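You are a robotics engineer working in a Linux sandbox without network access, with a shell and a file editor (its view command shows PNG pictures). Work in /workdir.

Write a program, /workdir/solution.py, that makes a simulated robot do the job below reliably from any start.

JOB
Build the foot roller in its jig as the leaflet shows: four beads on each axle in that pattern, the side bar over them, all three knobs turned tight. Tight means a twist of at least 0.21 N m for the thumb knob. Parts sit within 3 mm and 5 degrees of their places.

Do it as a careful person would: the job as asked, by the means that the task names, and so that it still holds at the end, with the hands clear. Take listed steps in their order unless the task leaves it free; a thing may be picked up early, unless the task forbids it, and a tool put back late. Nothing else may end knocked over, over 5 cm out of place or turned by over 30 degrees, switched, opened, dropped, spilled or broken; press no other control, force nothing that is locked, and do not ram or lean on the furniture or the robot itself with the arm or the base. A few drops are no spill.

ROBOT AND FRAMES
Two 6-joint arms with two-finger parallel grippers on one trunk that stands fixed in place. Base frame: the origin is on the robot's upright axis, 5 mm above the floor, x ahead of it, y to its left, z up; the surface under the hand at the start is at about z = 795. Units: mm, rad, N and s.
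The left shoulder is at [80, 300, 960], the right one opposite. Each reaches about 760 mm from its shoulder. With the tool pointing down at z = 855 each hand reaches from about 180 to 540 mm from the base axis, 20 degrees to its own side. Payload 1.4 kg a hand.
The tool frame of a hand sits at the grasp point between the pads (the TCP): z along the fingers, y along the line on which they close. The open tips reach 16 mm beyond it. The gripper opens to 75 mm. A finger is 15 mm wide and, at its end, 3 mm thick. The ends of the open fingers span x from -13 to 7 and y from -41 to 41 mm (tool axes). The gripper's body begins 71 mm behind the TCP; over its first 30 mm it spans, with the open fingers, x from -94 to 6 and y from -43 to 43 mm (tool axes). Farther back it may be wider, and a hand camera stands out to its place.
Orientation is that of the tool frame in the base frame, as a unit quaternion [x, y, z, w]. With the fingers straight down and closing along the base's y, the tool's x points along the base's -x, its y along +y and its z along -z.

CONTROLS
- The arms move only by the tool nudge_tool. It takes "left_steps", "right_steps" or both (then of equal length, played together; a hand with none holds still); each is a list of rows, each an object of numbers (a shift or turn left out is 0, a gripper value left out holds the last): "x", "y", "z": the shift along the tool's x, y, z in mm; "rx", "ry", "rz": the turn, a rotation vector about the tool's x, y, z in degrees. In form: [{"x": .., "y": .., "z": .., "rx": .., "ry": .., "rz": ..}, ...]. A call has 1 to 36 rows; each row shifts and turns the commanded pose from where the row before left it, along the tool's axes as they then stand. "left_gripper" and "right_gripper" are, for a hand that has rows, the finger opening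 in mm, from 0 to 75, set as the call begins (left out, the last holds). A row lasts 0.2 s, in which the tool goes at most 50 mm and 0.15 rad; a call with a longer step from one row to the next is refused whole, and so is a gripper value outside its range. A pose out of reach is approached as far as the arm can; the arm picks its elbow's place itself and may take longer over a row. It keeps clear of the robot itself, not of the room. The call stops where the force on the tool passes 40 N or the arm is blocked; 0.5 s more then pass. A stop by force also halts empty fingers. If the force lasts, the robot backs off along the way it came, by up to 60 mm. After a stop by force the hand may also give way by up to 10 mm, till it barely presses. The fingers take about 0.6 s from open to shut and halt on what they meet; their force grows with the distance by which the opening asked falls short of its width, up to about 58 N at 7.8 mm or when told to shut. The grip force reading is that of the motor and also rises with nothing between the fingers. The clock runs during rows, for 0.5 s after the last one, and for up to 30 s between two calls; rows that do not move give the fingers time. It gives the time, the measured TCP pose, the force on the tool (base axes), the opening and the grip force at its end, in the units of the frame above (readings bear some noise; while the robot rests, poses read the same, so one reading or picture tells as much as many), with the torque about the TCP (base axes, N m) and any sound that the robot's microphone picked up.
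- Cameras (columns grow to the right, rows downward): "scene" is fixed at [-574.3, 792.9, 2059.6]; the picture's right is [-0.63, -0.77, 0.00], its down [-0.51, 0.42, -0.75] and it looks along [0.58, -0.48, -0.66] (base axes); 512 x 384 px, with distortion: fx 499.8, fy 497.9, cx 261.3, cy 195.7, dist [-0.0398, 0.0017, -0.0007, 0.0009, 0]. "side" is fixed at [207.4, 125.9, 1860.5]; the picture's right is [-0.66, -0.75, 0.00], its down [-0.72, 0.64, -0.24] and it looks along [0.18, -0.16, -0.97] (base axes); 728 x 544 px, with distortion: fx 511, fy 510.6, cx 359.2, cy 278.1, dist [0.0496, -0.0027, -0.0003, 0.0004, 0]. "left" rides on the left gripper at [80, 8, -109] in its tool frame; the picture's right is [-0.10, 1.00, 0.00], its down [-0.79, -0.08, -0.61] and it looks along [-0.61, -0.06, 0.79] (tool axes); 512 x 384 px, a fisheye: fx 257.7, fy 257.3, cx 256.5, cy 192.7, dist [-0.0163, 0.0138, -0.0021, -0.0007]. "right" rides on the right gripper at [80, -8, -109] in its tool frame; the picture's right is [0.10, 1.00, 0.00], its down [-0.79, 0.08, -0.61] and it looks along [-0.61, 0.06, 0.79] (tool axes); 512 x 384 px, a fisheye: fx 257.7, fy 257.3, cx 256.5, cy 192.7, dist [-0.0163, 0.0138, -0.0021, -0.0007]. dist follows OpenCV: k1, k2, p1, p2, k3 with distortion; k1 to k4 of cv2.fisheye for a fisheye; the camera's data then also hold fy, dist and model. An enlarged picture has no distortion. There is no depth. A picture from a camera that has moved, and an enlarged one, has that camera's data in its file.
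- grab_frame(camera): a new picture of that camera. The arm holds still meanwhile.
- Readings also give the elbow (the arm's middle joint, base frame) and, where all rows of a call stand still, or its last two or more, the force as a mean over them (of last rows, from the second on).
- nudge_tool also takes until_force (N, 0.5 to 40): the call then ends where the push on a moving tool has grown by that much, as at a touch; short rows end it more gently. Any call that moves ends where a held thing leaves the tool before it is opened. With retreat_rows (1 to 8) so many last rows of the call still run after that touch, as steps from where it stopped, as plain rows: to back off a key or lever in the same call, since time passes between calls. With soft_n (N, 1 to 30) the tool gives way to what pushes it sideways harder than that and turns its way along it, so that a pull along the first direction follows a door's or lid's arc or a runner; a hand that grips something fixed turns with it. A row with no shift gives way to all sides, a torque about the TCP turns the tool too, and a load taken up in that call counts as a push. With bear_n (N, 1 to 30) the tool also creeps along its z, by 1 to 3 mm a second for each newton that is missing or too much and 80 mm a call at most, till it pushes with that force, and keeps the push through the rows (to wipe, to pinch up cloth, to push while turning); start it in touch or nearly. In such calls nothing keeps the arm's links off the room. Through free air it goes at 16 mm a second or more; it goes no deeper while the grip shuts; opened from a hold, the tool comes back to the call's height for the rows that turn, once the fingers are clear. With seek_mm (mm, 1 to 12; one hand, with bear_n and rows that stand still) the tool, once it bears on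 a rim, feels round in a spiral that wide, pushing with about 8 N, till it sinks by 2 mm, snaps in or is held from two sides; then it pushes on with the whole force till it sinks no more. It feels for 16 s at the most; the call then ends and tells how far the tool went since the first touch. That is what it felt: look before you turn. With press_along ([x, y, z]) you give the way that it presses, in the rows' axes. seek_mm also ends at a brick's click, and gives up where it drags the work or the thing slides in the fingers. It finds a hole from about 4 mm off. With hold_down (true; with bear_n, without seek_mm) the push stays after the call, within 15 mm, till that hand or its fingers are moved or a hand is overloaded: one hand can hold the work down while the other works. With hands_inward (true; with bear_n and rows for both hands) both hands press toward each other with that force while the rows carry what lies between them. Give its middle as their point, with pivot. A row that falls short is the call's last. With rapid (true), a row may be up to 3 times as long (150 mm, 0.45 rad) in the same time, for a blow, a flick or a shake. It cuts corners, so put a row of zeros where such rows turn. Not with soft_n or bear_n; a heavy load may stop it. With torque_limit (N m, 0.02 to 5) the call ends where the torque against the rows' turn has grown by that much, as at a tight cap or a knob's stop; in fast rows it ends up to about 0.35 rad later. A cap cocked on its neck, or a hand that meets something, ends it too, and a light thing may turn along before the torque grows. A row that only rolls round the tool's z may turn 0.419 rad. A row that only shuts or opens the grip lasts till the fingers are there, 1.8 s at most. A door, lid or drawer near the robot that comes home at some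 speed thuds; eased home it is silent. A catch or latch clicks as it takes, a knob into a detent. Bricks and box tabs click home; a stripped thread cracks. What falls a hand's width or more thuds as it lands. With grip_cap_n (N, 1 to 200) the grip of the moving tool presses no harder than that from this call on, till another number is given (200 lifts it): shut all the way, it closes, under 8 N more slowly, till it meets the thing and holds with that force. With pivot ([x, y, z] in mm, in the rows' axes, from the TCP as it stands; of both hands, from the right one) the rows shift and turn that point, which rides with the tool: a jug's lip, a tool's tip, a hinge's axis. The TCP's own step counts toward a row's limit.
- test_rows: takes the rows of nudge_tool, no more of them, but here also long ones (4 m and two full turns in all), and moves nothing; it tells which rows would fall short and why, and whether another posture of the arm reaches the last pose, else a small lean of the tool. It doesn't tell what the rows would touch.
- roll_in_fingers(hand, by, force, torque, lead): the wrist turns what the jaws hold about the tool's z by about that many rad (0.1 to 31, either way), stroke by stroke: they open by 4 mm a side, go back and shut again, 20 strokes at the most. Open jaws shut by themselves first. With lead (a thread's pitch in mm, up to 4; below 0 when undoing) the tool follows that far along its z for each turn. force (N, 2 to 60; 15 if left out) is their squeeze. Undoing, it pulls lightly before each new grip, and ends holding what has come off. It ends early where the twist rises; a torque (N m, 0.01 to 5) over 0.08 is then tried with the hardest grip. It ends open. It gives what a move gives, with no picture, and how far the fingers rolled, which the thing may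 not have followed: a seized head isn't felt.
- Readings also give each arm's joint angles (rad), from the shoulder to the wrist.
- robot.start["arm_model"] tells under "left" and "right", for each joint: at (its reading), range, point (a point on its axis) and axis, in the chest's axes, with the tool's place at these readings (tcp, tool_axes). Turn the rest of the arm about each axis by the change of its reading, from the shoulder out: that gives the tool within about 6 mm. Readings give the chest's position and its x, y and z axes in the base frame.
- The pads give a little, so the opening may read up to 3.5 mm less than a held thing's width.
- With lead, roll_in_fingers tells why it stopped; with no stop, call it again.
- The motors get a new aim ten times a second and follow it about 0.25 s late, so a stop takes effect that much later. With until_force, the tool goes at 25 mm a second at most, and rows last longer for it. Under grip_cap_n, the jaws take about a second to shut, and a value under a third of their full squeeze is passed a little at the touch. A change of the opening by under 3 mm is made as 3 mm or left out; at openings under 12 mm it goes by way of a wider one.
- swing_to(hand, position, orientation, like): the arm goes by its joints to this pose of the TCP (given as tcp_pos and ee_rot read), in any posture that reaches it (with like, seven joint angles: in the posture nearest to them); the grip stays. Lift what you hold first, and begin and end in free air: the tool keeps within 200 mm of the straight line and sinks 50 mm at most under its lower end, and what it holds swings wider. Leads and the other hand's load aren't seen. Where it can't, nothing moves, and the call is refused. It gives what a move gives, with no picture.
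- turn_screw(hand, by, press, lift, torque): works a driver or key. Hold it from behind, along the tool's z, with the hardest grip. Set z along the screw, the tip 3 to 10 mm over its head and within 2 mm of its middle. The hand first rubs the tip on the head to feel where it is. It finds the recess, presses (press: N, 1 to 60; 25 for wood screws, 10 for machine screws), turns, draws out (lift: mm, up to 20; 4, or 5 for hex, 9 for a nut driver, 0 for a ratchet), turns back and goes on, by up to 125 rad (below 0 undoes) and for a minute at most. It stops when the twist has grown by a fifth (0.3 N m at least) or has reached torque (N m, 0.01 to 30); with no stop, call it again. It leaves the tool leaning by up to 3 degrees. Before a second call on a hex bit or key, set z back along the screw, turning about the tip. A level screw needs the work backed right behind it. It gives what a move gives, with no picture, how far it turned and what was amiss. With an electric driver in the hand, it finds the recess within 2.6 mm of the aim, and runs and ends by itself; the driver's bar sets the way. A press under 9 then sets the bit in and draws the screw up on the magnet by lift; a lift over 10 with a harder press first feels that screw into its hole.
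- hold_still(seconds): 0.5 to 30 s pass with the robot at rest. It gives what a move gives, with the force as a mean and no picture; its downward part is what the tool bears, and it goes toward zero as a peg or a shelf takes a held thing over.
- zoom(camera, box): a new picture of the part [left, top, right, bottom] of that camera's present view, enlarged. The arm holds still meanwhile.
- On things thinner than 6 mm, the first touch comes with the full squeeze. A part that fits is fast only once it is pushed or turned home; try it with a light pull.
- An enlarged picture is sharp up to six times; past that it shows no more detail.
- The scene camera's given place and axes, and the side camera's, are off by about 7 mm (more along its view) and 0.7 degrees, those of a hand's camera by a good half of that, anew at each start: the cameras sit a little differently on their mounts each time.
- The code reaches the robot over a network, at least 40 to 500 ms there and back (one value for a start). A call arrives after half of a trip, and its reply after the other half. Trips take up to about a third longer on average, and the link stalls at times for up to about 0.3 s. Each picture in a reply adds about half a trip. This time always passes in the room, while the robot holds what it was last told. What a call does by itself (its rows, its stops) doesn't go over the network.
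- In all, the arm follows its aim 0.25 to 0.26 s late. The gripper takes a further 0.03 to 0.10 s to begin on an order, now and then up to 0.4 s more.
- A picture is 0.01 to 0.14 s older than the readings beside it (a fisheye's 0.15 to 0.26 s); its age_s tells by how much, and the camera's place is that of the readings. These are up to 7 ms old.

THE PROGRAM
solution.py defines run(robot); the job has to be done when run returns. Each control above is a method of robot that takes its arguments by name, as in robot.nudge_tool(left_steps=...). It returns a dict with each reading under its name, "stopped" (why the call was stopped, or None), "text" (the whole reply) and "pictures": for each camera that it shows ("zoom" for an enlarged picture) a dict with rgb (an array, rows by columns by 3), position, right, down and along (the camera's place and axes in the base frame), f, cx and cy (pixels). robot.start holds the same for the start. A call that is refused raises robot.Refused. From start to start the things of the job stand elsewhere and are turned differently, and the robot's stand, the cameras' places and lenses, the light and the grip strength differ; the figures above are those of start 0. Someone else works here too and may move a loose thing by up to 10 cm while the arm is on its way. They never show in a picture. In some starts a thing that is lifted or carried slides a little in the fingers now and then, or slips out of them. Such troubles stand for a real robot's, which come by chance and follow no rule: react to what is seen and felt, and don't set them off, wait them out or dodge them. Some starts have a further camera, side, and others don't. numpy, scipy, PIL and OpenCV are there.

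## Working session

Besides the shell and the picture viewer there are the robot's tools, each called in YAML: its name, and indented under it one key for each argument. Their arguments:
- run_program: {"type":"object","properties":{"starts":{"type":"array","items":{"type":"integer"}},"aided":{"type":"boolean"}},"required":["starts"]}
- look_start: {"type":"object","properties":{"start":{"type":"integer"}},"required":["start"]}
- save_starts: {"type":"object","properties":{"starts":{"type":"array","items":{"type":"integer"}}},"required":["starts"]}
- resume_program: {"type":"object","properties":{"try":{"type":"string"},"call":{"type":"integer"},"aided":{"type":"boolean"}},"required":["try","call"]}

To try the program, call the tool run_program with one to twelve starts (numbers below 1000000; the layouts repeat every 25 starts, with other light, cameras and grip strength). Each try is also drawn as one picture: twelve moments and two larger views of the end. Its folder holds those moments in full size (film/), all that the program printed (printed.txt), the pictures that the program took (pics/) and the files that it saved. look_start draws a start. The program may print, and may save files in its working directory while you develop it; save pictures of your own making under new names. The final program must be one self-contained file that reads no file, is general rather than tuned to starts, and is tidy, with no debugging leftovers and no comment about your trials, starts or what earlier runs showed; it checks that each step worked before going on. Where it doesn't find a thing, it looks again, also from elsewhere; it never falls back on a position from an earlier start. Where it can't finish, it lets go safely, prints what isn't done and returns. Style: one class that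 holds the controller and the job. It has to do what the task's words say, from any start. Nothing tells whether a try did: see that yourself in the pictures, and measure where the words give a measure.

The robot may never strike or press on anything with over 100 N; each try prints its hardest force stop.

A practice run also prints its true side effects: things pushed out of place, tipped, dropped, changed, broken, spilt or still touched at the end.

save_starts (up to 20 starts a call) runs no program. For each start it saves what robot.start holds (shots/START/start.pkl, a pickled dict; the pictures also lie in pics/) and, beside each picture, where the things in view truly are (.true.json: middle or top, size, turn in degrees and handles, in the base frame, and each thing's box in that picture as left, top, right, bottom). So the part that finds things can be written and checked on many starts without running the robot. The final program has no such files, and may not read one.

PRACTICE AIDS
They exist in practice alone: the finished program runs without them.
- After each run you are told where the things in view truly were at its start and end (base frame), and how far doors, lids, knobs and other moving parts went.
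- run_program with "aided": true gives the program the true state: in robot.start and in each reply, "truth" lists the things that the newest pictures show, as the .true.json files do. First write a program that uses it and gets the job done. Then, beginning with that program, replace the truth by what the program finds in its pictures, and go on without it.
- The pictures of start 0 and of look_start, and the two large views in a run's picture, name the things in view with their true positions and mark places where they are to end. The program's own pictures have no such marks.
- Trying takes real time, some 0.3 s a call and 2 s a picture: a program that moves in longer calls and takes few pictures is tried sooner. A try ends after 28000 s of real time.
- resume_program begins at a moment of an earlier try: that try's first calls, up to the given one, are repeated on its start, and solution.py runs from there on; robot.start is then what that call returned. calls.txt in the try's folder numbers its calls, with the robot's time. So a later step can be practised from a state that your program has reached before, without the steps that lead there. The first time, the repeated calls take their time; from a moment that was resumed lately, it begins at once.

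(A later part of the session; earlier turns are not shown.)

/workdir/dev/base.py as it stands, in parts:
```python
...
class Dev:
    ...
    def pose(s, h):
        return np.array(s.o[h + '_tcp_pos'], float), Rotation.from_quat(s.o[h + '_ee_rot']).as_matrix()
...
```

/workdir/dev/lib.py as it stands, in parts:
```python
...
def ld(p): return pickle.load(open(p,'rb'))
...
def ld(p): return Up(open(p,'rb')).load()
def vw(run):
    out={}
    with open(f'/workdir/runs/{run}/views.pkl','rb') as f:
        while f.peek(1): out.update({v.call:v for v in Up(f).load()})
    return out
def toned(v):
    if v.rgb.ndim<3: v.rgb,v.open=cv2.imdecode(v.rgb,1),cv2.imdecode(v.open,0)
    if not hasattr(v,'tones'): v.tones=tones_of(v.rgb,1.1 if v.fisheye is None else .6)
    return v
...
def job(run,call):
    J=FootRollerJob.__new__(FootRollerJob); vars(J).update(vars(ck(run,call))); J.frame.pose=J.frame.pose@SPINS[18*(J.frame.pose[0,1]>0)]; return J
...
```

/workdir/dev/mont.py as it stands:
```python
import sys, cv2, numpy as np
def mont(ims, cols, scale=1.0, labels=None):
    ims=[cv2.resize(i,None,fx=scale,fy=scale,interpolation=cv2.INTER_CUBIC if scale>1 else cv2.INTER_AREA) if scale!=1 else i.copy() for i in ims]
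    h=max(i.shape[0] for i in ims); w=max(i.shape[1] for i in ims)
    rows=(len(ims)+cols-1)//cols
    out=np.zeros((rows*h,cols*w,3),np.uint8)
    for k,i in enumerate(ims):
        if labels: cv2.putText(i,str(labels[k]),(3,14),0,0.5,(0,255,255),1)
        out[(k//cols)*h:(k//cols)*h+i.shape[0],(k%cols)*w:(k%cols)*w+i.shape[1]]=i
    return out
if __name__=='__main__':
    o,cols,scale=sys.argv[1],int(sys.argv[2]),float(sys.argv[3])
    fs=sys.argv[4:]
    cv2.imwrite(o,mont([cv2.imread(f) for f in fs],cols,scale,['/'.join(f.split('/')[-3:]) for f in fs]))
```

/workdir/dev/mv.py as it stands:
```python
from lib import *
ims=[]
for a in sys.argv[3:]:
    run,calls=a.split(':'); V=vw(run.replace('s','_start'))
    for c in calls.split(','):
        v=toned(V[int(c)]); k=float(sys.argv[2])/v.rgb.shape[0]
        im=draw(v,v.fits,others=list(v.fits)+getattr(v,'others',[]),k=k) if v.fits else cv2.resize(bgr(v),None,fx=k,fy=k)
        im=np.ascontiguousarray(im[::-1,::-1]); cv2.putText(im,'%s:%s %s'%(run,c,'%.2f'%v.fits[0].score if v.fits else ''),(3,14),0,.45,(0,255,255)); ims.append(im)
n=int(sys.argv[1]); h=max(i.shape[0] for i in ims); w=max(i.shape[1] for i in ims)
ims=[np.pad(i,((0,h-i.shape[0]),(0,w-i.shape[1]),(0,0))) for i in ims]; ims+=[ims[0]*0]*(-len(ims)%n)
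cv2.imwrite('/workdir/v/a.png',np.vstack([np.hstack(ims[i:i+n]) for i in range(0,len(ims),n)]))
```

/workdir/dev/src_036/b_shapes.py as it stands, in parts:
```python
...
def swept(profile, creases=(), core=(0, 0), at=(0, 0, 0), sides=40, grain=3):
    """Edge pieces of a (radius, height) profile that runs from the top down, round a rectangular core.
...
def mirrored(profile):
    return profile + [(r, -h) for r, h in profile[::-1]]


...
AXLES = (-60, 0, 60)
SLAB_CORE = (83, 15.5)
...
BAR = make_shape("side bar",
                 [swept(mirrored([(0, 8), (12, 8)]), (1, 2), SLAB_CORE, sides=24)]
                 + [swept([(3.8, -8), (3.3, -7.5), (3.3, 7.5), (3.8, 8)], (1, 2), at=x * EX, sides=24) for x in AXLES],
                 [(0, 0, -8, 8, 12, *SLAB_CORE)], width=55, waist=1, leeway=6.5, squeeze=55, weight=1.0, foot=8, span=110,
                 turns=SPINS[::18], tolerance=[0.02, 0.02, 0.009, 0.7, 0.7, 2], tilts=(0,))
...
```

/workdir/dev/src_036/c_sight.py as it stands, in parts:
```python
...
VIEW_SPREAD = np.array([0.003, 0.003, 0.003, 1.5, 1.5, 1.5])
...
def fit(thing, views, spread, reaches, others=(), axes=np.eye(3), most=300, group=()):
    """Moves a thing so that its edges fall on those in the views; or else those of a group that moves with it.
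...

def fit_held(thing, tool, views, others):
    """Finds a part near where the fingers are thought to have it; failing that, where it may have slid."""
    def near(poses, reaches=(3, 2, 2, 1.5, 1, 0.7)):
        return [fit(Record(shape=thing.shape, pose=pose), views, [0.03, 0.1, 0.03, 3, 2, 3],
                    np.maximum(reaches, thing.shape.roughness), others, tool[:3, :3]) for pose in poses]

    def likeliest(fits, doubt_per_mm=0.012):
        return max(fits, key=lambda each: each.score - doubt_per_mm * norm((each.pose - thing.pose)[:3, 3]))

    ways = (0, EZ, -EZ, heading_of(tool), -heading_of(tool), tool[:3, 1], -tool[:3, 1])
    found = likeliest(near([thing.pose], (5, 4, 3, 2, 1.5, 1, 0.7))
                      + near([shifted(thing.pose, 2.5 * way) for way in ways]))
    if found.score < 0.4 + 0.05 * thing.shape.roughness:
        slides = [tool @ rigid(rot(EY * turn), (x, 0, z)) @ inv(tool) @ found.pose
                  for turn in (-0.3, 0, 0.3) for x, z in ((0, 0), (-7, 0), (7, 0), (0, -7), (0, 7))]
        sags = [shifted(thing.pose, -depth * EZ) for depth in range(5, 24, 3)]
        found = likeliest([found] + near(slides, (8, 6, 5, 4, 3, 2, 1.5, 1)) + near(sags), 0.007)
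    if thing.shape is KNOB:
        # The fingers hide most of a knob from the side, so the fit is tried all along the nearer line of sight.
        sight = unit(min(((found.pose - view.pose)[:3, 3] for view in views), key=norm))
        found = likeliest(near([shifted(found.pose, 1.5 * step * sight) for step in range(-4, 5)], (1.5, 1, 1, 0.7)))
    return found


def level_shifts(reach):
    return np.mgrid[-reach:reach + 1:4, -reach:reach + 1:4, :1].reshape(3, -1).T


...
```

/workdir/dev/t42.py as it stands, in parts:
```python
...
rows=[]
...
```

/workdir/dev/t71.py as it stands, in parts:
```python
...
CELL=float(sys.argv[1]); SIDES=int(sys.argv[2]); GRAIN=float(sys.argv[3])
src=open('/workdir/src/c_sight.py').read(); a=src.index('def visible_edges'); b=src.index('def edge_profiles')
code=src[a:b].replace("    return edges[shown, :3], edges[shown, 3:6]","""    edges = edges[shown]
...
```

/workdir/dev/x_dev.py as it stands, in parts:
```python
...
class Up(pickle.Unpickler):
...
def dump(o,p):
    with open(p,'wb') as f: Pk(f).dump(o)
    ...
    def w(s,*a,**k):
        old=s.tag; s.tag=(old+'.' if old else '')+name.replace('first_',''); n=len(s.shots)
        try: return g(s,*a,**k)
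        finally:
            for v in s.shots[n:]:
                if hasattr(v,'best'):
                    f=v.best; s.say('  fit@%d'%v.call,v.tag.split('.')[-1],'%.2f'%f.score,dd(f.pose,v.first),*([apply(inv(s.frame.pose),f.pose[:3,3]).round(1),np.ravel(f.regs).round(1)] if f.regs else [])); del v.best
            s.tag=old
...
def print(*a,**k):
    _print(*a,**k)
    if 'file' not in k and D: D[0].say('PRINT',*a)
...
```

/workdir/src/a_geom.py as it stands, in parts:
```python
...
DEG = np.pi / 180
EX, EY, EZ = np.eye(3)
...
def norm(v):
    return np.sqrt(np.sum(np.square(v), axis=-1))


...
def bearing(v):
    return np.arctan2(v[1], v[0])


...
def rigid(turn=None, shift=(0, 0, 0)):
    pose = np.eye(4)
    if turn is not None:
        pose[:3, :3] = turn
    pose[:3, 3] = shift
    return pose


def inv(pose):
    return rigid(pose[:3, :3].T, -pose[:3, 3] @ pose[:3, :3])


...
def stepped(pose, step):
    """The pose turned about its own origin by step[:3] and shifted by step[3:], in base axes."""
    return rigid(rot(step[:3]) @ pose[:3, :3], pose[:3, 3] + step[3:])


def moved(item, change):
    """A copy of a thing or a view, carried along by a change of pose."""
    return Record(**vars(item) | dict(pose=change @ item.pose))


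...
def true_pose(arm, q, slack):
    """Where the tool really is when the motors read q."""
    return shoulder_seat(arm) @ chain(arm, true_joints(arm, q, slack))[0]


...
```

```bash
cd /workdir; ls shots/10/pics 2>/dev/null || ls shots | head; python -c "
import json,glob
f=glob.glob('shots/*/pics/*scene*.true.json')[0]
d=json.load(open(f))
d=d if isinstance(d,list) else d.get('things',d)
for t in d:
    if any(k in str(t)[:60] for k in ('bar','frame','jig','axle')): print(str(t)[:500])
"; ls dev/x_*; cat runs/037_start110/printed.txt | head -40 | cut -c1-250; cat src/a_geom.py
```

```text
000_left.json
000_left.png
000_left.true.json
000_right.json
000_right.png
000_right.true.json
000_scene.json
000_scene.png
000_scene.true.json
000_side.json
000_side.png
000_side.true.json
{'name': 'roller side bar', 'centre': [378.0, -58.0, 830.0], 'size': [190.0, 55.0, 16.0], 'yaw': -90.0, 'tilt': 0, 'foot_top_z': [822.0, 838.0], 'box': [248, 183, 280, 216]}
dev/x_a.py
dev/x_b.py
dev/x_c.py
dev/x_d.py
dev/x_dev.py
dev/x_e.py
dev/x_f.py
dev/x_fric.py
dev/x_g.py
dev/x_h.py
dev/x_j.py
dev/x_k.py
dev/x_m.py
dev/x_n.py
dev/x_survey.py
Looking again, as the side bar doesn't go on its axle.
Stopping, as the left arm is stopped on its way. Not yet built in: side bar, thumb knob, thumb knob, thumb knob.
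"""Builds the foot roller in its jig: twelve beads, the side bar and three thumb knobs.

Lengths are in mm and angles in rad; poses are 4 x 4 matrices. Once the arms are calibrated,
heights count from the table top.
"""
from contextlib import suppress
from itertools import product
from types import SimpleNamespace as Record

import cv2
import numpy as np
from scipy import ndimage, sparse
from scipy.linalg import block_diag, eigvalsh
from scipy.spatial.transform import Rotation

DEG = np.pi / 180
EX, EY, EZ = np.eye(3)


# ---------------------------------------------------------------- poses

def norm(v):
    return np.sqrt(np.sum(np.square(v), axis=-1))


def unit(v):
    return v / (norm(v)[..., None] + 1e-12)


def bearing(v):
    return np.arctan2(v[1], v[0])


def angle_between(a, b):
    return np.arccos(np.clip(unit(a) @ unit(b), -1, 1))


def rot(vector):
    return cv2.Rodrigues(np.asarray(vector, float))[0]


def rotvec(matrix):
    return Rotation.from_matrix(matrix).as_rotvec()


def skew(v):
    return np.cross(np.eye(3), np.asarray(v)[..., None, :])


def rigid(turn=None, shift=(0, 0, 0)):
    pose = np.eye(4)
    if turn is not None:
        pose[:3, :3] = turn
    pose[:3, 3] = shift
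    return pose


def inv(pose):
    return rigid(pose[:3, :3].T, -pose[:3, 3] @ pose[:3, :3])


def apply(pose, points):
    return np.asarray(points, float) @ pose[:3, :3].T + pose[:3, 3]


def shifted(pose, shift):
    return rigid(pose[:3, :3], pose[:3, 3] + shift)


def stepped(pose, step):
    """The pose turned about its own origin by step[:3] and shifted by step[3:], in base axes."""
    return rigid(rot(step[:3]) @ pose[:3, :3], pose[:3, 3] + step[3:])


def moved(item, change):
    """A copy of a thing or a view, carried along by a change of pose."""
    return Record(**vars(item) | dict(pose=change @ item.pose))


def difference(pose, origin):
    """The step that leads from origin to pose."""
    return np.r_[rotvec(pose[:3, :3] @ origin[:3, :3].T), pose[:3, 3] - origin[:3, 3]]


def tool_turn(heading, lean):
    """Tool axes for fingers that lean out of the downward vertical toward a heading."""
    return rot(EZ * heading) @ rot(-EY * lean) @ np.diag([-1.0, 1.0, -1.0])


# ---------------------------------------------------------------- arms

LINK_WEIGHTS = np.array([13.7, 9.8, 4.4, 9.8])
JOINT_STIFFNESS = np.array([80, 80, 80, 10, 10, 10]) * 1000.0
# Expected size of an arm's faults. Rows: joint offsets, gear ratios, sag per N m, backlash,
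# the camera's seat (turn, shift), and the tilt of the shoulder's seat with the shift of the readings.
FAULT_SPREAD = np.array([[0.02, 0.02, 0.02, 0.05, 0.05, 0.05],
                         [0.003] * 6,
                         [1e-6, 0.002, 0.002, 0.008, 0.008, 1e-6],
                         [0.003, 0.002, 0.001, 0.001, 0.003, 0.003],
                         [0.006, 0.006, 0.006, 4, 4, 4],
                         [0.002, 0.002, 0.002, 25, 25, 25]])
# The most that a joint makes up for the shift of the readings, which tells as the arm straightens.
SHIFT_LIMIT = 0.145


def make_arm(start, name):
    """Link lengths, joint ranges and the camera's seat, out of the robot's own description."""
    model = start["arm_model"][name]
    points, ranges = np.array(model["point"]), np.array(model["range"])
    forearm, yaw_axis = points[4] - points[3], np.array(model["axis"][5])
    wrist = points[5] + yaw_axis * (yaw_axis @ (points[4] - points[5]))
    arm = Record(
        name=name, side=np.sign(points[0][1]),
        base=np.r_[points[0][:2], points[1][2]] + np.round(start["chest position"], -1),
        lengths=(norm((points[1] - points[0])[:2]), norm(points[3] - points[1]), norm(forearm),
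                 norm(wrist - points[4])),
        bend=model["at"][1] + model["at"][3] - np.arctan2(norm(forearm[:2]), forearm[2]),
        tip=np.array(model["tool_axes"]) @ (model["tcp"] - wrist),
        limits=np.array([[-2.5, 2.5], ranges[1], ranges[3], ranges[4], ranges[5] - np.pi / 2, ranges[6]]),
        faults=np.zeros((6, 6)), level=np.eye(4), slack=np.zeros(6), command=read_pose(start, name),
        gap=start[name + "_finger_gap"], load=None)
    arm.mount = inv(arm.command) @ camera_pose(start["pictures"][name])
    arm.joints = arm.aim = arm.home = solve_joints(arm, arm.command)
    arm.signs = np.sign(np.sum(np.delete(model["axis"], 2, axis=0) * chain(arm, arm.joints)[2], axis=1))
    return arm


def read_pose(reply, name):
    return rigid(Rotation.from_quat(reply[name + "_ee_rot"]).as_matrix(), reply[name + "_tcp_pos"])


def chain(arm, q):
    """The tool's pose, and a point and the direction of each joint's axis."""
    reach, upper, fore, link = arm.lengths
    yaw = rot(EZ * q[0])
    shoulder = arm.base + reach * yaw[:, 0]
    elbow = shoulder + upper * (yaw @ rot(EY * q[1]))[:, 2]
    knuckle = elbow + fore * (yaw @ rot(EY * (q[1] + q[2] - arm.bend)))[:, 2]
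    pitch = yaw @ rot(EY * (q[1] + q[2] + q[3]))
    wrist = knuckle + link * pitch[:, 2]
    turn = pitch @ rot(EX * q[4]) @ rot(EZ * q[5])
    return (rigid(turn, wrist + turn @ arm.tip),
            np.array([arm.base, shoulder, elbow, knuckle, wrist, wrist]),
            np.array([EZ, yaw[:, 1], yaw[:, 1], yaw[:, 1], pitch[:, 0], turn[:, 2]]))


def joint_effects(arm, q, point):
    """How each joint turns the tool and shifts a point that rides with it."""
    _, points, axes = chain(arm, q)
    return np.c_[axes, np.cross(axes, point - points)].T


def read_joints(arm, reply):
    """The joint angles that agree best with both the joint readings and the pose reading."""
    q = arm.signs * (np.delete(reply[arm.name + "_joint angles"], 2) - [0, 0, 0, 0, np.pi / 2, 0])
    pose, weight = chain(arm, q)[0], np.array([0.6] * 3 + [0.005] * 3)
    rows = weight[:, None] * joint_effects(arm, q, pose[:3, 3])
    miss = weight * difference(read_pose(reply, arm.name), pose)
    return q + np.linalg.solve(rows.T @ rows + np.eye(6), rows.T @ miss)


def solve_joints(arm, pose):
    """The joint angles for a tool pose; those of the straight arm if it is too far away."""
    reach, upper, fore, link = arm.lengths
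    wrist = apply(pose, -arm.tip) - arm.base
    yaw = bearing(wrist)
    turn = rot(-EZ * yaw) @ pose[:3, :3]
    swing = -np.arcsin(np.clip(turn[1, 2], -1, 1))
    pitch = np.arctan2(turn[0, 2], turn[2, 2]) % (2 * np.pi)
    roll = bearing((rot(-EX * swing) @ rot(-EY * pitch) @ turn)[:, 0])
    out, up = norm(wrist[:2]) - reach - link * np.sin(pitch), wrist[2] - link * np.cos(pitch)
    elbow = np.arccos(np.clip((out ** 2 + up ** 2 - upper ** 2 - fore ** 2) / (2 * upper * fore), -1, 0.999))
    shoulder = np.arctan2(out, up) - np.arctan2(fore * np.sin(elbow), upper + fore * np.cos(elbow))
    return np.array([yaw, shoulder, elbow + arm.bend, pitch - shoulder - elbow - arm.bend, swing, roll])


def joint_room(arm, q):
    """How far each joint is from the ends of its range, and the elbow from being too straight."""
    return np.r_[q - arm.limits[:, 0], arm.limits[:, 1] - q, (q[2] - arm.bend - 0.2) / 2]


def fault_terms(arm, q, slack):
    """What each joint's offset, gear ratio, sag and backlash are multiplied by in this posture."""
    pose, points, axes = chain(arm, q)
    centres = np.vstack([(points[1:4] + points[2:5]) / 2, points[4] + 70 * pose[:3, 2]])
    load = np.zeros(6)
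    for j in range(1, 5):
        moment = LINK_WEIGHTS[j - 1:] @ (centres[j - 1:] - points[j]) / 1000
        load[j] = moment[0] * axes[j][1] - moment[1] * axes[j][0]
    return np.array([np.ones(6), q, load, -slack])


def friction(arm, q):
    """How far each joint trails its aim: the part that stays, and the part that opposes its motion."""
    load = abs(fault_terms(arm, q, arm.slack)[2])
    return (([0, -2, -15, -2, 0, 0] + q * [0, 0, 8, 4, 1, 0]) / 1000,
            ([5, 6, 3, 7, 11, 9.6] + load * [0, 1.7, 2, 9, 5, 0]) / 1000)


def aim_for(arm, q, way, press=0.0):
    """The aim that brings the joints to q, as each moves its way (-1 to 1) and the tool presses down."""
    stays, opposes = friction(arm, q)
    tool = chain(arm, q)[0]
    torque = -press * joint_effects(arm, q, tool[:3, 3])[5]
    if arm.load:
        torque += arm.load.shape.weight * joint_effects(arm, q, (tool @ arm.load.pose)[:3, 3])[5]
    return q + stays + opposes * way + torque / JOINT_STIFFNESS


def true_joints(arm, q, slack):
    shift = np.linalg.solve(joint_effects(arm, q, arm.base), np.r_[0, 0, 0, arm.faults[5, 3:]])
    return q + np.sum(arm.faults[:4] * fault_terms(arm, q, slack), axis=0) + shift / max(abs(shift).max() / SHIFT_LIMIT, 1)


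def shoulder_seat(arm):
    return arm.level @ rigid(rot(arm.faults[5, :3]), arm.base) @ rigid(shift=-arm.base)


def true_pose(arm, q, slack):
    """Where the tool really is when the motors read q."""
    return shoulder_seat(arm) @ chain(arm, true_joints(arm, q, slack))[0]


def tool_pose(arm):
    return true_pose(arm, arm.joints, arm.slack)


def limbs(arm, q):
    """Points along the upper arm and the forearm, eight each, then in the wrist and in its motor, which stands out."""
    _, (_, shoulder, elbow, knuckle, wrist, _), axes = chain(arm, q)
    points = [*np.linspace(shoulder, elbow, 8), *np.linspace(elbow, knuckle, 8), wrist, wrist - 60 * axes[4]]
    return apply(shoulder_seat(arm), points)


def motor_joints(arm, pose, slack=np.zeros(6), rounds=5):
    """What the motors have to read for the tool really to be at a pose."""
    q = goal = solve_joints(arm, inv(shoulder_seat(arm)) @ pose)
    for _ in range(rounds):
        q = q + goal - true_joints(arm, q, slack)
    return q


def posture_for(arm, pose, margin=0.03):
    """Roughly the same, or None if the joints would not be that far inside their ranges."""
    if joint_room(arm, motor_joints(arm, pose, rounds=0) - arm.faults[0]).min() < margin:
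        return None
    q = motor_joints(arm, pose, rounds=2)
    return q if joint_room(arm, q).min() > margin else None


def camera_seat(arm):
    return stepped(arm.mount, arm.faults[4])


# ---------------------------------------------------------------- cameras

def camera_pose(picture):
    u, _, vt = np.linalg.svd(np.column_stack([picture["right"], picture["down"], picture["along"]]))
    return rigid(u @ vt, picture["position"])


def make_view(picture, arm):
    """A hand camera's picture together with the pose that the arm's model gives it."""
    return Record(rgb=picture["rgb"], hand=arm.name, joints=arm.joints, slack=arm.slack, gap=arm.gap,
                  pose=tool_pose(arm) @ camera_seat(arm),
                  focal=np.array([picture["f"], picture.get("fy", picture["f"])]),
                  centre=np.array([picture["cx"], picture["cy"]]) - 0.5,
                  fisheye=np.r_[picture["dist"][::-1], 1] if picture.get("model") == "fisheye" else None)


def project(view, points):
    local = (np.asarray(points, float) - view.pose[:3, 3]) @ view.pose[:3, :3]
    if view.fisheye is None:
        scale = 1 / np.maximum(local[..., 2], 1e-3)
    else:
        radius = norm(local[..., :2]) + 1e-9
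        angle = np.arctan2(radius, local[..., 2])
        scale = angle * np.polyval(view.fisheye, np.minimum(angle, 1.5) ** 2) / radius
    return local[..., :2] * scale[..., None] * view.focal + view.centre


def sight_lines(view, pixels):
    """Unit vectors through pixels, in the camera's axes."""
    flat = (np.asarray(pixels, float) - view.centre) / view.focal
    if view.fisheye is None:
        return unit(np.concatenate([flat, np.ones_like(flat[..., :1])], axis=-1))
    angle = radius = norm(flat)[..., None] + 1e-9
    for _ in range(6):
        angle = radius / np.polyval(view.fisheye, angle ** 2)
    return np.concatenate([flat * np.sin(angle) / radius, np.cos(angle)], axis=-1)


# ---------------------------------------------------------------- calibration

def track_features(views):
    """Spots seen in three or more views: each sighting's view, spot and line of sight."""
    sift = cv2.SIFT_create(contrastThreshold=0.015, enable_precise_upscale=True)
    lines, marks = [], []
    for view in views:
        grey = cv2.cvtColor(view.rgb, cv2.COLOR_RGB2GRAY)
        keys, words = sift.detectAndCompute(grey, cv2.erode(view.open, np.ones((11, 11))))
        small = np.array([key.size < 14 for key in keys])
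        lines.append(sight_lines(view, np.array([key.pt for key in keys])[small]))
        marks.append(np.sqrt(words[small] / words[small].sum(axis=1, keepdims=True)))
    first = np.r_[0, np.cumsum([len(line) for line in lines])]
    links = []
    for i, j in zip(*np.triu_indices(len(views), 1)):
        alike = marks[i] @ marks[j].T
        best, likest, mutual = alike.argmax(axis=1), alike.max(axis=1), alike.max(axis=0)
        alike[np.arange(len(best)), best] = 0
        a = np.flatnonzero((1 - likest < 0.64 * (1 - alike.max(axis=1))) & (mutual[best] == likest))
        if len(a) < 18:
            continue
        here, there = lines[i][a], lines[j][best[a]]
        _, agree = cv2.findEssentialMat(here[:, :2] / here[:, 2:], there[:, :2] / there[:, 2:], np.eye(3),
                                        cv2.USAC_ACCURATE, 0.999, 0.005)
        if agree is not None and agree.sum() >= 16:
            links.append(np.c_[first[i] + a, first[j] + best[a]][agree.ravel() > 0])
    links = np.concatenate(links)
    graph = sparse.coo_matrix((np.ones(len(links)), links.T), (first[-1], first[-1]))
    spot = sparse.csgraph.connected_components(graph, directed=False)[1]
    keep = np.bincount(spot)[spot] >= 3
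    return (np.repeat(np.arange(len(views)), np.diff(first))[keep],
            np.unique(spot[keep], return_inverse=True)[1], np.concatenate(lines)[keep])


def fault_effects(arm, view):
    """The camera pose that the model gives for a view, and how each fault would move it."""
    nudges = np.diag(FAULT_SPREAD.ravel() / 100)
    trials = [Record(**vars(arm) | dict(faults=arm.faults + nudge.reshape(6, 6))) for nudge in nudges]
    camera, *nudged = (true_pose(each, view.joints, view.slack) @ camera_seat(each) for each in [arm] + trials)
    return camera, np.transpose([difference(pose, camera) for pose in nudged]) / nudges.diagonal()


def fault_prior(arm):
    """The inverse covariance of the faults: each is small, and in the home posture they nearly cancel at the TCP."""
    by_joint = joint_effects(arm, arm.home, chain(arm, arm.home)[0][:3, 3])[3:]
    rows = np.hstack([by_joint * term for term in fault_terms(arm, arm.home, np.zeros(6))] + [np.eye(3, 12, 9)]) / 4
    return np.diag(FAULT_SPREAD.ravel() ** -2) + rows.T @ rows


def calibrate(arms, views):
    """Bundle adjustment of the arms' faults and the views' poses; gives the well-placed spots."""
    seen_in, spot, lines = track_features(views)
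    n, count = len(views), spot.max() + 1
    scatter, prior = np.array([0.002] * 3 + [0.6] * 3), block_diag(*map(fault_prior, arms))

    def gathered(shape, index, values):
        total = np.zeros(shape + values.shape[1:])
        np.add.at(total, index, values)
        return total

    for k, tolerance in enumerate(np.repeat([0.06, 0.03, 0.015, 0.008, 0.004, 0.002], 3)):
        poses = np.array([view.pose for view in views])[seen_in]
        eyes, rays = poses[:, :3, 3], np.einsum("nij,nj->ni", poses[:, :3, :3], lines)
        if k in (0, 2, 4, 7):
            across = np.eye(3) - 0.9999 * rays[:, :, None] * rays[:, None, :]
            spots = np.linalg.solve(gathered((count,), spot, across),
                                    gathered((count,), spot, across @ (eyes + 500 * rays)[..., None]))[..., 0]
        distance, toward = norm(spots[spot] - eyes), unit(spots[spot] - eyes)
        miss = norm(toward - rays)
        weight = (2 * (distance > 80) / np.hypot(tolerance, miss))[:, None, None]
        error = weight * (toward - rays)[..., None]
        by_spot = weight * (np.eye(3) - toward[:, :, None] * toward[:, None, :]) / distance[:, None, None]
        by_view = np.concatenate([weight * skew(rays), -by_spot], axis=2).transpose(0, 2, 1)
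        spread = np.linalg.inv(gathered((count,), spot, by_spot @ by_spot) + 1e-5 * np.eye(3))
        pull = gathered((count,), spot, by_spot @ error)
        mixed = gathered((count, n), (spot, seen_in), by_view @ by_spot).reshape(count, 6 * n, 3)
        reduced = mixed @ spread
        matrix = block_diag(block_diag(*gathered((n,), seen_in, by_view @ by_view.transpose(0, 2, 1)))
                            - np.tensordot(reduced, mixed, ([0, 2], [0, 2])), prior)
        slope = np.r_[gathered((n,), seen_in, by_view @ error).ravel() - (reduced @ pull).sum(axis=0)[:, 0],
                      prior @ np.ravel([arm.faults for arm in arms])]
        for i, view in enumerate(views):
            a = [arm.name for arm in arms].index(view.hand)
            modelled, effects = fault_effects(arms[a], view)
            columns = np.r_[6 * i + np.arange(6), 6 * n + 36 * a + np.arange(36)]
            rows = np.c_[np.eye(6), -effects] / scatter[:, None]
            matrix[np.ix_(columns, columns)] += rows.T @ rows
            slope[columns] += rows.T @ (difference(view.pose, modelled) / scatter)
        step = -np.linalg.solve(matrix, slope)
        spots -= (spread @ (pull + (step[:6 * n] @ mixed)[..., None]))[..., 0]
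        for view, change in zip(views, step.reshape(-1, 6)):
            view.pose = stepped(view.pose, change)
        for arm, change in zip(arms, step[6 * n:].reshape(-1, 6, 6)):
            arm.faults = arm.faults + change
    sure = (np.bincount(spot, miss < 0.004) >= 3) & (np.trace(spread, axis1=1, axis2=2) < 9)
    return spots[sure], np.median(miss)


def table_frame(spots, height):
    """The transform that puts the plane of the table's spots, near that height, at z = 0."""
    spots = spots[abs(spots[:, 2] - height) < 45]
    terms = np.c_[spots[:, :2], np.ones(len(spots))]
    trios = np.random.default_rng(0).integers(len(spots), size=(600, 3))
    planes = (np.linalg.pinv(terms[trios]) @ spots[trios, 2:])[..., 0]
    plane = max(planes[norm(planes[:, :2]) < 0.04], key=lambda p: np.sum(abs(terms @ p - spots[:, 2]) < 1.5))
    for _ in range(8):
        weight = 1 / (1 + ((terms @ plane - spots[:, 2]) / 2) ** 2)
        plane = np.linalg.lstsq(terms * weight[:, None], spots[:, 2] * weight)[0]
    return rigid(rot([-plane[1], plane[0], 0])) @ rigid(shift=-plane[2] * EZ)
```

```bash
cd /workdir/dev; export OMP_NUM_THREADS=1; python mv.py 2 950 037s110:678,679 && echo ok; python -c "
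from lib import *
V=vw('037_start110')
for c in (678,679): v=toned(V[c]); print(v.rgb.shape,v.focal,v.pose[:3,3])
J=job('037_start110',500); print(J.frame.pose)
"; grep -n "frame\|parts" ../runs/037_start110/log.txt | cut -c1-400 | head
```

```text
ok
(512, 512, 3) [246.8 246.8] [522.45 152.53 180.56]
(512, 512, 3) [344.8 344.8] [263.24 -57.29 242.1 ]
[[  0.01  -1.    -0.   514.14]
 [  1.     0.01  -0.    10.32]
 [  0.    -0.     1.    23.62]
 [  0.     0.     0.     1.  ]]
1:[70 113] parts B(416,11,24 t0)/0.75 k(385,-250,22 t0)/0.74 k(455,176,22 t0)/0.73 s(369,-359,13 t0)/0.73 s(501,296,22 t0)/0.70 g(453,-154,22 t0)/0.69 g(383,-145,22 t0)/0.68 g(481,-239,22 t0)/0.67 T(322,-136,19 t0)/0.66 g(394,228,22 t0)/0.66 T(332,-22,19 t0)/0.63 k(562,-164,22 t0)/0.62 k(599,272,19 t27)/0.61 g(313,177,20 t31)/0.61 g(344,347,13 t0)/0.54 T(532,174,20 t0)/0.53
2:[70 113] frame [514.14  10.32  23.62] 90 0.61 0
```

View /workdir/v/a.png

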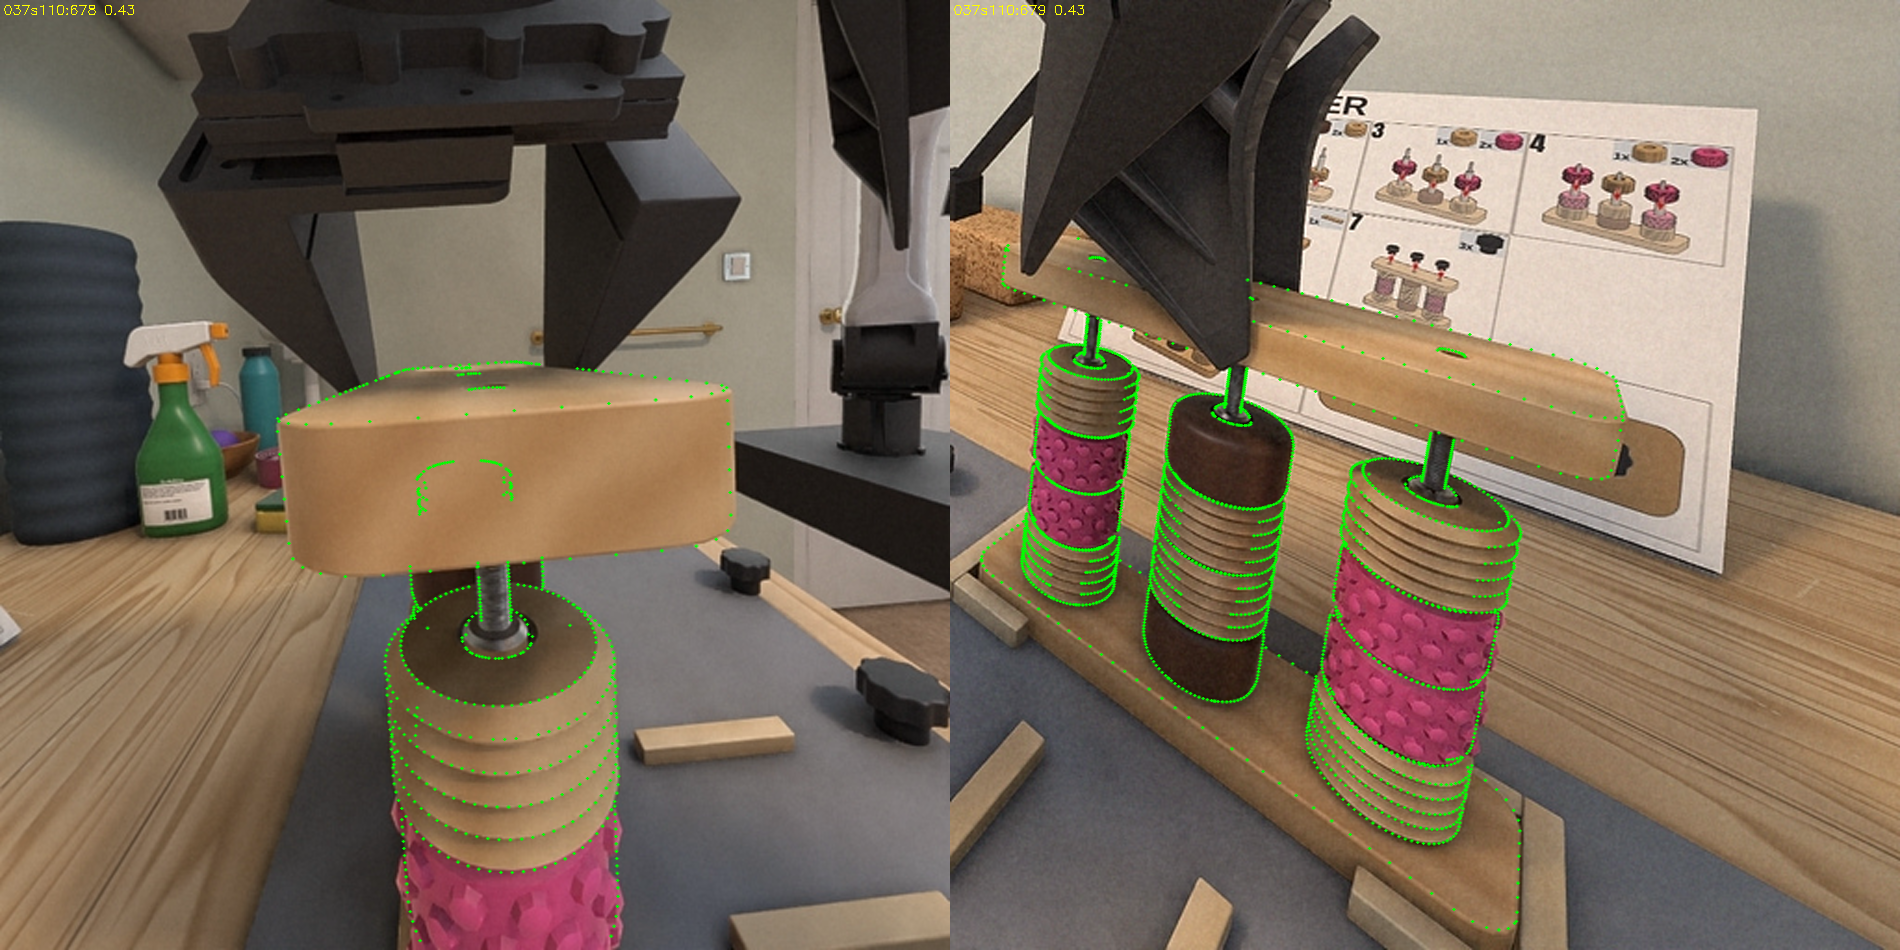

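```bash
cd /workdir/dev; export OMP_NUM_THREADS=1; cat > t111.py <<'E'
from lib import *
def yaw(T,F):
    x=(inv(F)@T)[:3,0]; x=x*np.sign(x[0]); return bearing(x)/DEG
OUT={}
for b in sys.argv[1:]:
  for d in sorted(glob.glob(f'/workdir/runs/{b}_*')):
    run=os.path.basename(d); V=vw(run); J=job(run,5000); F=J.frame.pose
    vs=[v for v in V.values() if v.fits and v.fits[0].shape is BAR and 'see_load' in v.tag]
    L0=None; rows=[]; keep=[]
    for v in vs:
        a=[x for x in J.arms if x.name==v.hand][0]; T=true_pose(a,v.joints,v.slack)
        if not hasattr(v,'reg'): L0=inv(T)@v.fits[0].pose; hand=v.hand; rows=[]; keep=[v]; continue
        keep.append(v)
        if v.hand==hand:
            P=T@L0; f=v.fits[0].pose; rows.append((yaw(P,F),yaw(f,F),(inv(F)@f)[2,3],(inv(F)@f-inv(F)@P)[1,3]))
    if rows:
        r=np.array(rows); OUT[run]=(J.arms,J.frame,J.built[:12],keep)
        print(run,hand[0],'L0 yaw %.1f'%(np.arcsin(L0[1,0])/DEG),'end: pred %.1f fit %.1f z %.0f'%tuple(r[-1,:3]),'fit-pred',(r[:,1]-r[:,0])[:9].round(1))
class Pk(pickle.Pickler):
    def persistent_id(s,o): return o.name if isinstance(o,Record) and hasattr(o,'skin') else None
Pk(open('bars.pkl','wb')).dump(OUT)
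E
python t111.py 031 032 036 037
```

```text
031_start50 l L0 yaw -0.0 end: pred 0.1 fit -0.2 z 125 fit-pred [-0.2 -0.2 -0.3]
031_start51 l L0 yaw -0.0 end: pred -0.1 fit -0.0 z 126 fit-pred [-0.  -0.1  0.1]
031_start52 l L0 yaw -0.2 end: pred 0.2 fit 0.7 z 123 fit-pred [-0.2 -0.1 -0.1  0.5]
031_start53 l L0 yaw 0.3 end: pred -0.0 fit -0.0 z 124 fit-pred [-0.1  0.   0. ]
031_start54 r L0 yaw -0.9 end: pred -0.2 fit 0.2 z 129 fit-pred [0.5 0.2 0.5 0.4]
031_start55 r L0 yaw 0.2 end: pred 0.3 fit -0.1 z 137 fit-pred [-0.4 -0.6 -0.5]
031_start56 r L0 yaw -0.7 end: pred 0.2 fit 0.0 z 127 fit-pred [-0.2 -0.3 -0.2]
031_start58 l L0 yaw -0.4 end: pred 0.0 fit -0.0 z 127 fit-pred [-0.6 -0.4  0.  -0.7 -0.  -0.  -0.1 -0.1 -0.2]
031_start62 r L0 yaw -0.4 end: pred -0.5 fit -1.1 z 122 fit-pred [-0.5 -0.2  0.  -0.4 -0.6]
031_start66 r L0 yaw -1.7 end: pred -1.1 fit -0.8 z 125 fit-pred [0.5 0.8 0.8 0.3 0.7 0.5 0.5 0.9 1. ]
031_start69 r L0 yaw 0.5 end: pred 0.4 fit 0.2 z 132 fit-pred [-0.5 -0.3 -0.2]
032_start76 l L0 yaw 0.1 end: pred -0.1 fit 0.0 z 121 fit-pred [-0.   0.   0.1]
032_start77 l L0 yaw -0.1 end: pred 0.5 fit 0.3 z 128 fit-pred [-0.3 -0.4 -0.2]
032_start78 l L0 yaw 0.1 end: pred 0.1 fit -0.7 z 132 fit-pred [-0.3 -0.1 -0.8]
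032_start79 r L0 yaw -0.1 end: pred -0.3 fit -0.1 z 130 fit-pred [0.3 0.3 0.2]
032_start80 r L0 yaw 0.1 end: pred 0.3 fit -0.1 z 134 fit-pred [-1.4 -0.7 -0.8 -0.6 -0.4]
032_start83 l L0 yaw 0.3 end: pred 0.2 fit 0.0 z 125 fit-pred [-0.7  0.  -0.5 -0.5 -0.2]
032_start87 r L0 yaw -0.8 end: pred 0.0 fit 0.2 z 134 fit-pred [0.4 0.6 0.5 0.2 0.2]
032_start90 l L0 yaw -0.1 end: pred 0.5 fit 0.3 z 127 fit-pred [-0.6 -0.6 -0.2]
032_start91 r L0 yaw -0.3 end: pred -0.6 fit 0.0 z 128 fit-pred [0.8 1.3 0.6]
032_start94 r L0 yaw -0.2 end: pred 0.0 fit 0.1 z 127 fit-pred [0.1 0.1 0.1]
032_start95 r L0 yaw 0.2 end: pred 0.3 fit 0.2 z 129 fit-pred [-0.1 -0.5 -0.2 -0.1 -0. ]
032_start98 l L0 yaw -0.8 end: pred -0.7 fit 0.1 z 136 fit-pred [1.2 1.1 0.8]
036_start100 l L0 yaw 0.1 end: pred -0.2 fit -0.5 z 127 fit-pred [-0.4 -0.7 -0.3 -0.2 -0.3]
036_start107 r L0 yaw -0.6 end: pred -0.1 fit -0.1 z 125 fit-pred [ 0.5 -0.  -0.  -0.2  0.4 -0. ]
036_start108 l L0 yaw -0.2 end: pred -0.7 fit -0.7 z 129 fit-pred [0.1 0.7 0.5 0.6 0.1]
036_start111 r L0 yaw 0.7 end: pred 0.4 fit 0.3 z 130 fit-pred [-0.2 -0.4 -1.3 -0.4 -0.1]
036_start113 l L0 yaw 0.1 end: pred -0.1 fit -0.4 z 127 fit-pred [ 0.1  0.2 -0.  -0.  -0.3]
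036_start114 l L0 yaw -0.5 end: pred 0.3 fit 0.1 z 126 fit-pred [-0.6 -0.4 -0.8 -1.1 -0.1 -0.2 -0.7 -0.6 -0.9]
036_start117 r L0 yaw -0.7 end: pred -0.5 fit 0.3 z 128 fit-pred [0.2 0.3 0.8]
036_start118 l L0 yaw -0.0 end: pred -0.1 fit 0.8 z 120 fit-pred [-0.1  2.1  0.3  0.9 -0.1  0.8]
036_start120 r L0 yaw -0.7 end: pred 0.3 fit 0.3 z 126 fit-pred [-0.5 -0.5 -0.5 -0.2 -0.1]
036_start122 r L0 yaw -0.3 end: pred 0.4 fit 0.7 z 125 fit-pred [-0.2 -0.8  0.2  0.  -0.3  0.3]
036_start124 l L0 yaw -0.4 end: pred 0.4 fit -0.3 z 125 fit-pred [-0.4 -0.1 -0.7 -0.2 -0.7]
036_start148 l L0 yaw 1.1 end: pred -0.6 fit -0.4 z 135 fit-pred [0.9 0.9 0.2]
037_start101 l L0 yaw -0.6 end: pred 0.3 fit 0.0 z 131 fit-pred [-0.3 -0.3 -0.3]
037_start102 l L0 yaw -0.2 end: pred -0.1 fit 0.0 z 132 fit-pred [0.  0.  0.1]
037_start103 l L0 yaw -0.2 end: pred -0.1 fit -0.1 z 122 fit-pred [-0.1 -2.2  0.  -1.6 -0.1 -0. ]
037_start105 r L0 yaw 0.1 end: pred 0.0 fit -0.7 z 131 fit-pred [-0.  -0.3  0.  -0.3 -0.7]
037_start109 r L0 yaw 0.1 end: pred 0.2 fit 0.1 z 127 fit-pred [-0.  -0.  -0.1]
037_start110 l L0 yaw -0.3 end: pred 2.5 fit 1.5 z 155 fit-pred [-0.7  0.8  1.4 -0.  -1.  -1.7 -1.  -1.  -1.3]
037_start112 r L0 yaw 1.2 end: pred 1.6 fit -0.2 z 125 fit-pred [-1.  -1.1 -1.4 -1.4 -1.8 -1.8]
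037_start115 l L0 yaw -0.2 end: pred 0.1 fit 0.0 z 127 fit-pred [-0.1 -0.  -0. ]
037_start116 r L0 yaw 0.3 end: pred 1.0 fit 0.0 z 126 fit-pred [-0.5 -0.9 -0.9 -0.9 -1. ]
037_start119 r L0 yaw 0.1 end: pred 0.4 fit 0.3 z 128 fit-pred [ 0.2  0.   0.1 -0.  -0.1 -0.   0.1  0.2  0.2]
037_start131 r L0 yaw -0.4 end: pred 0.1 fit 0.1 z 128 fit-pred [0.1 0.1 0. ]
037_start133 l L0 yaw 0.4 end: pred 0.1 fit 0.2 z 126 fit-pred [0.3 0.3 0.1]
```

```bash
cd /workdir/dev; export OMP_NUM_THREADS=1; cat > t112.py <<'E'
from lib import *
import lib
var=sys.argv[1]; only=sys.argv[2:]
if 'f' in var:
    e=[swept(mirrored([(0, 8), (12, 8)]), (1, 2), SLAB_CORE, sides=24,grain=0.7)]+[swept([(3.8, -8), (3.3, -7.5), (3.3, 7.5), (3.8, 8)], (1, 2), at=x * EX, sides=24) for x in AXLES]
    BAR.fine_edges=np.random.default_rng(0).permutation(np.vstack(e))
def reg2(view, thing, known):
    fits = []
    for aside in [(0,0),(-2.5,0),(2.5,0),(-5,0),(5,0)]+([(0,2.5),(0,-2.5)] if 'v' in var else []):
        start, *group = (moved(each, rigid(shift=view.pose[:3, :2]@aside)) for each in [thing, *known])
        fits.append(fit(start, [view], VIEW_SPREAD, (3, 2, 1.5, 1, 0.7, 0.7), [thing], group=group))
    found = max(fits, key=lambda each: (each.support + 30) * (1 - norm((each.pose - thing.pose)[:3, 3] / 20) ** 2))
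    change = thing.pose @ inv(found.pose)
    view.pose = change @ view.pose
    return change
src=open('/workdir/src/c_sight.py').read(); src=src[src.index('def fit_held'):src.index('def level_shifts')]
if 's' in var: src=src.replace('[0.03, 0.1, 0.03, 3, 2, 3]','[SQ, 0.1, SQ, 3, 2, 3]')
SQ=0.0005
exec(src)
B=ld('bars.pkl'); S=[]; Z=[]
for run,(arms,frame,built,vs) in B.items():
    if only and not any(o in run for o in only): continue
    A={a.name:a for a in arms}; tp=lambda v: true_pose(A[v.hand],v.joints,v.slack); F=frame.pose
    hand=vs[0].hand; L=inv(tp(vs[0]))@vs[0].fits[0].pose; rows=[]
    for pair in zip(vs[1::2],vs[2::2]):
        tool=[tp(v) for v in pair if v.hand==hand][0]
        if 's' in var:
            y=L[:3,1]*np.sign(L[1,1]); L=stepped(L,np.r_[np.cross(y,EY),0,0,0])
        held=Record(shape=BAR,pose=tool@L)
        pair=[toned(Record(**vars(v))) for v in pair]
        for v in pair: v.pose=v.raw; v.hands=[(tp(w),w.gap) for w in pair]
        ch=[reg2(v,held,[frame,*built]) for v in pair]
        for v in pair: v.hands=[(c@t,g) for c,(t,g) in zip(ch,v.hands)]
        f=fit_held(held,tool,pair,built); L=inv(tool)@f.pose
        P=inv(F)@f.pose; x=P[:3,0]*np.sign(P[0,0]); Tt=inv(F)@tool
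        rows.append([*P[:3,3],bearing(x)/DEG,*(P-Tt)[:3,3],f.score])
    r=np.array(rows); air=r[r[:,2]>140.5]; dev=air[:,4:7]-np.median(air[:,4:7],0); S+=list(dev)
    if r[-1,2]<137.2: Z.append(r[-1,[0,1,3]])
    print(run,'end',r[-1,:4].round(1),'dev',abs(dev).max(0).round(1),'score %.2f %.2f'%(r[:,7].min(),r[:,7].mean()),flush=True)
    if only: print(r.round(2))
S=np.array(S); Z=np.array(Z); print(var,'air rms',np.sqrt((S**2).mean(0)),'max',abs(S).max(0),'end rms',np.sqrt((Z**2).mean(0)),'max',abs(Z).max(0))
E
(time python t112.py o > /tmp/o.txt) 2>&1 | grep real & (python t112.py s > /tmp/s.txt); wait; tail -1 /tmp/o.txt /tmp/s.txt 2>/dev/null || (tail -n1 /tmp/o.txt; tail -n1 /tmp/s.txt)
```

```text
real	7m26.763s
o air rms [0.43 0.73 0.47] max [2.43 2.8  2.59] end rms [0.62 0.97 0.35] max [1.77 3.44 1.03]
s air rms [0.42 0.71 0.45] max [2.31 3.92 2.8 ] end rms [0.72 0.77 0.43] max [2.11 3.41 1.09]
```

```bash
cd /workdir/dev; export OMP_NUM_THREADS=1; (python t112.py sf > /tmp/sf.txt) & (timeout 570 python t112.py sfv > /tmp/sfv.txt); wait; tail -n1 /tmp/sf.txt; tail -n1 /tmp/sfv.txt; for f in o s sf sfv; do echo $f; grep "start110\|start118\|start103\|start119\|start114\|start66" /tmp/$f.txt; done
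```

```text
sf air rms [0.39 0.45 0.42] max [2.1  2.89 2.81] end rms [0.63 0.82 0.43] max [1.66 3.41 1.09]
037_start119 end [ -0.8   3.4 128.2   0.3] dev [2.  1.2 4.4] score 0.35 0.42
o
031_start66 end [ -0.4  -1.3 125.1  -0.2] dev [0.7 0.7 0.4] score 0.40 0.49
036_start114 end [ -0.4  -0.4 125.6  -0.4] dev [1.3 1.7 0.5] score 0.34 0.41
036_start118 end [  0.6   2.2 120.9  -1. ] dev [0.7 1.7 0.6] score 0.31 0.39
037_start103 end [  0.4  -0.4 122.4  -0.1] dev [1.4 2.8 0.6] score 0.34 0.45
037_start110 end [ -0.8  -3.2 155.3   1.3] dev [1.1 2.6 1.4] score 0.30 0.42
037_start119 end [ -0.8   3.4 128.2   0.3] dev [0.6 2.3 1.3] score 0.43 0.48
s
031_start66 end [ -0.5  -0.4 125.2   0.6] dev [0.6 0.6 0.3] score 0.40 0.47
036_start114 end [ -0.6  -0.5 125.5  -0.2] dev [1.9 0.4 0.6] score 0.35 0.39
036_start118 end [  0.5   0.8 120.3  -0.1] dev [0.3 0.5 0.7] score 0.29 0.38
037_start103 end [  0.4  -0.3 122.4  -0.3] dev [0.6 0.8 0.6] score 0.31 0.43
037_start110 end [ -0.8  -4.3 155.    2.2] dev [0.8 3.9 1.2] score 0.31 0.41
037_start119 end [ -0.7   3.4 128.2   0.3] dev [1.3 1.8 1.2] score 0.42 0.47
sf
031_start66 end [ -0.4  -0.5 125.2   0.6] dev [0.6 0.6 0.4] score 0.40 0.46
036_start114 end [ -0.2  -0.1 125.7  -0.2] dev [0.4 0.3 0.5] score 0.33 0.40
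036_start118 end [  0.5   0.9 120.3  -0.1] dev [0.3 0.5 0.4] score 0.29 0.39
037_start103 end [ -0.6   1.1 122.6  -0.3] dev [0.4 0.4 0.3] score 0.33 0.42
037_start110 end [ -0.8  -4.1 155.    2.2] dev [1.2 0.7 0.8] score 0.31 0.41
037_start119 end [ -0.8   3.4 128.2   0.3] dev [0.7 1.6 1.3] score 0.42 0.47
sfv
031_start66 end [ -0.4  -0.5 125.2   0.6] dev [0.7 0.6 0.4] score 0.41 0.45
036_start114 end [ -0.9   0.4 124.1  -0.1] dev [1.1 0.4 1.7] score 0.33 0.42
036_start118 end [  0.4   0.1 120.2  -0.1] dev [0.2 0.7 1.1] score 0.36 0.43
037_start103 end [ -0.1   0.5 121.5  -0.3] dev [0.1 0.1 0. ] score 0.41 0.48
037_start110 end [ -0.9  -4.1 155.    2.2] dev [1.1 0.7 0.9] score 0.34 0.42
037_start119 end [ -0.8   3.4 128.2   0.3] dev [2.  1.2 4.4] score 0.35 0.42
```

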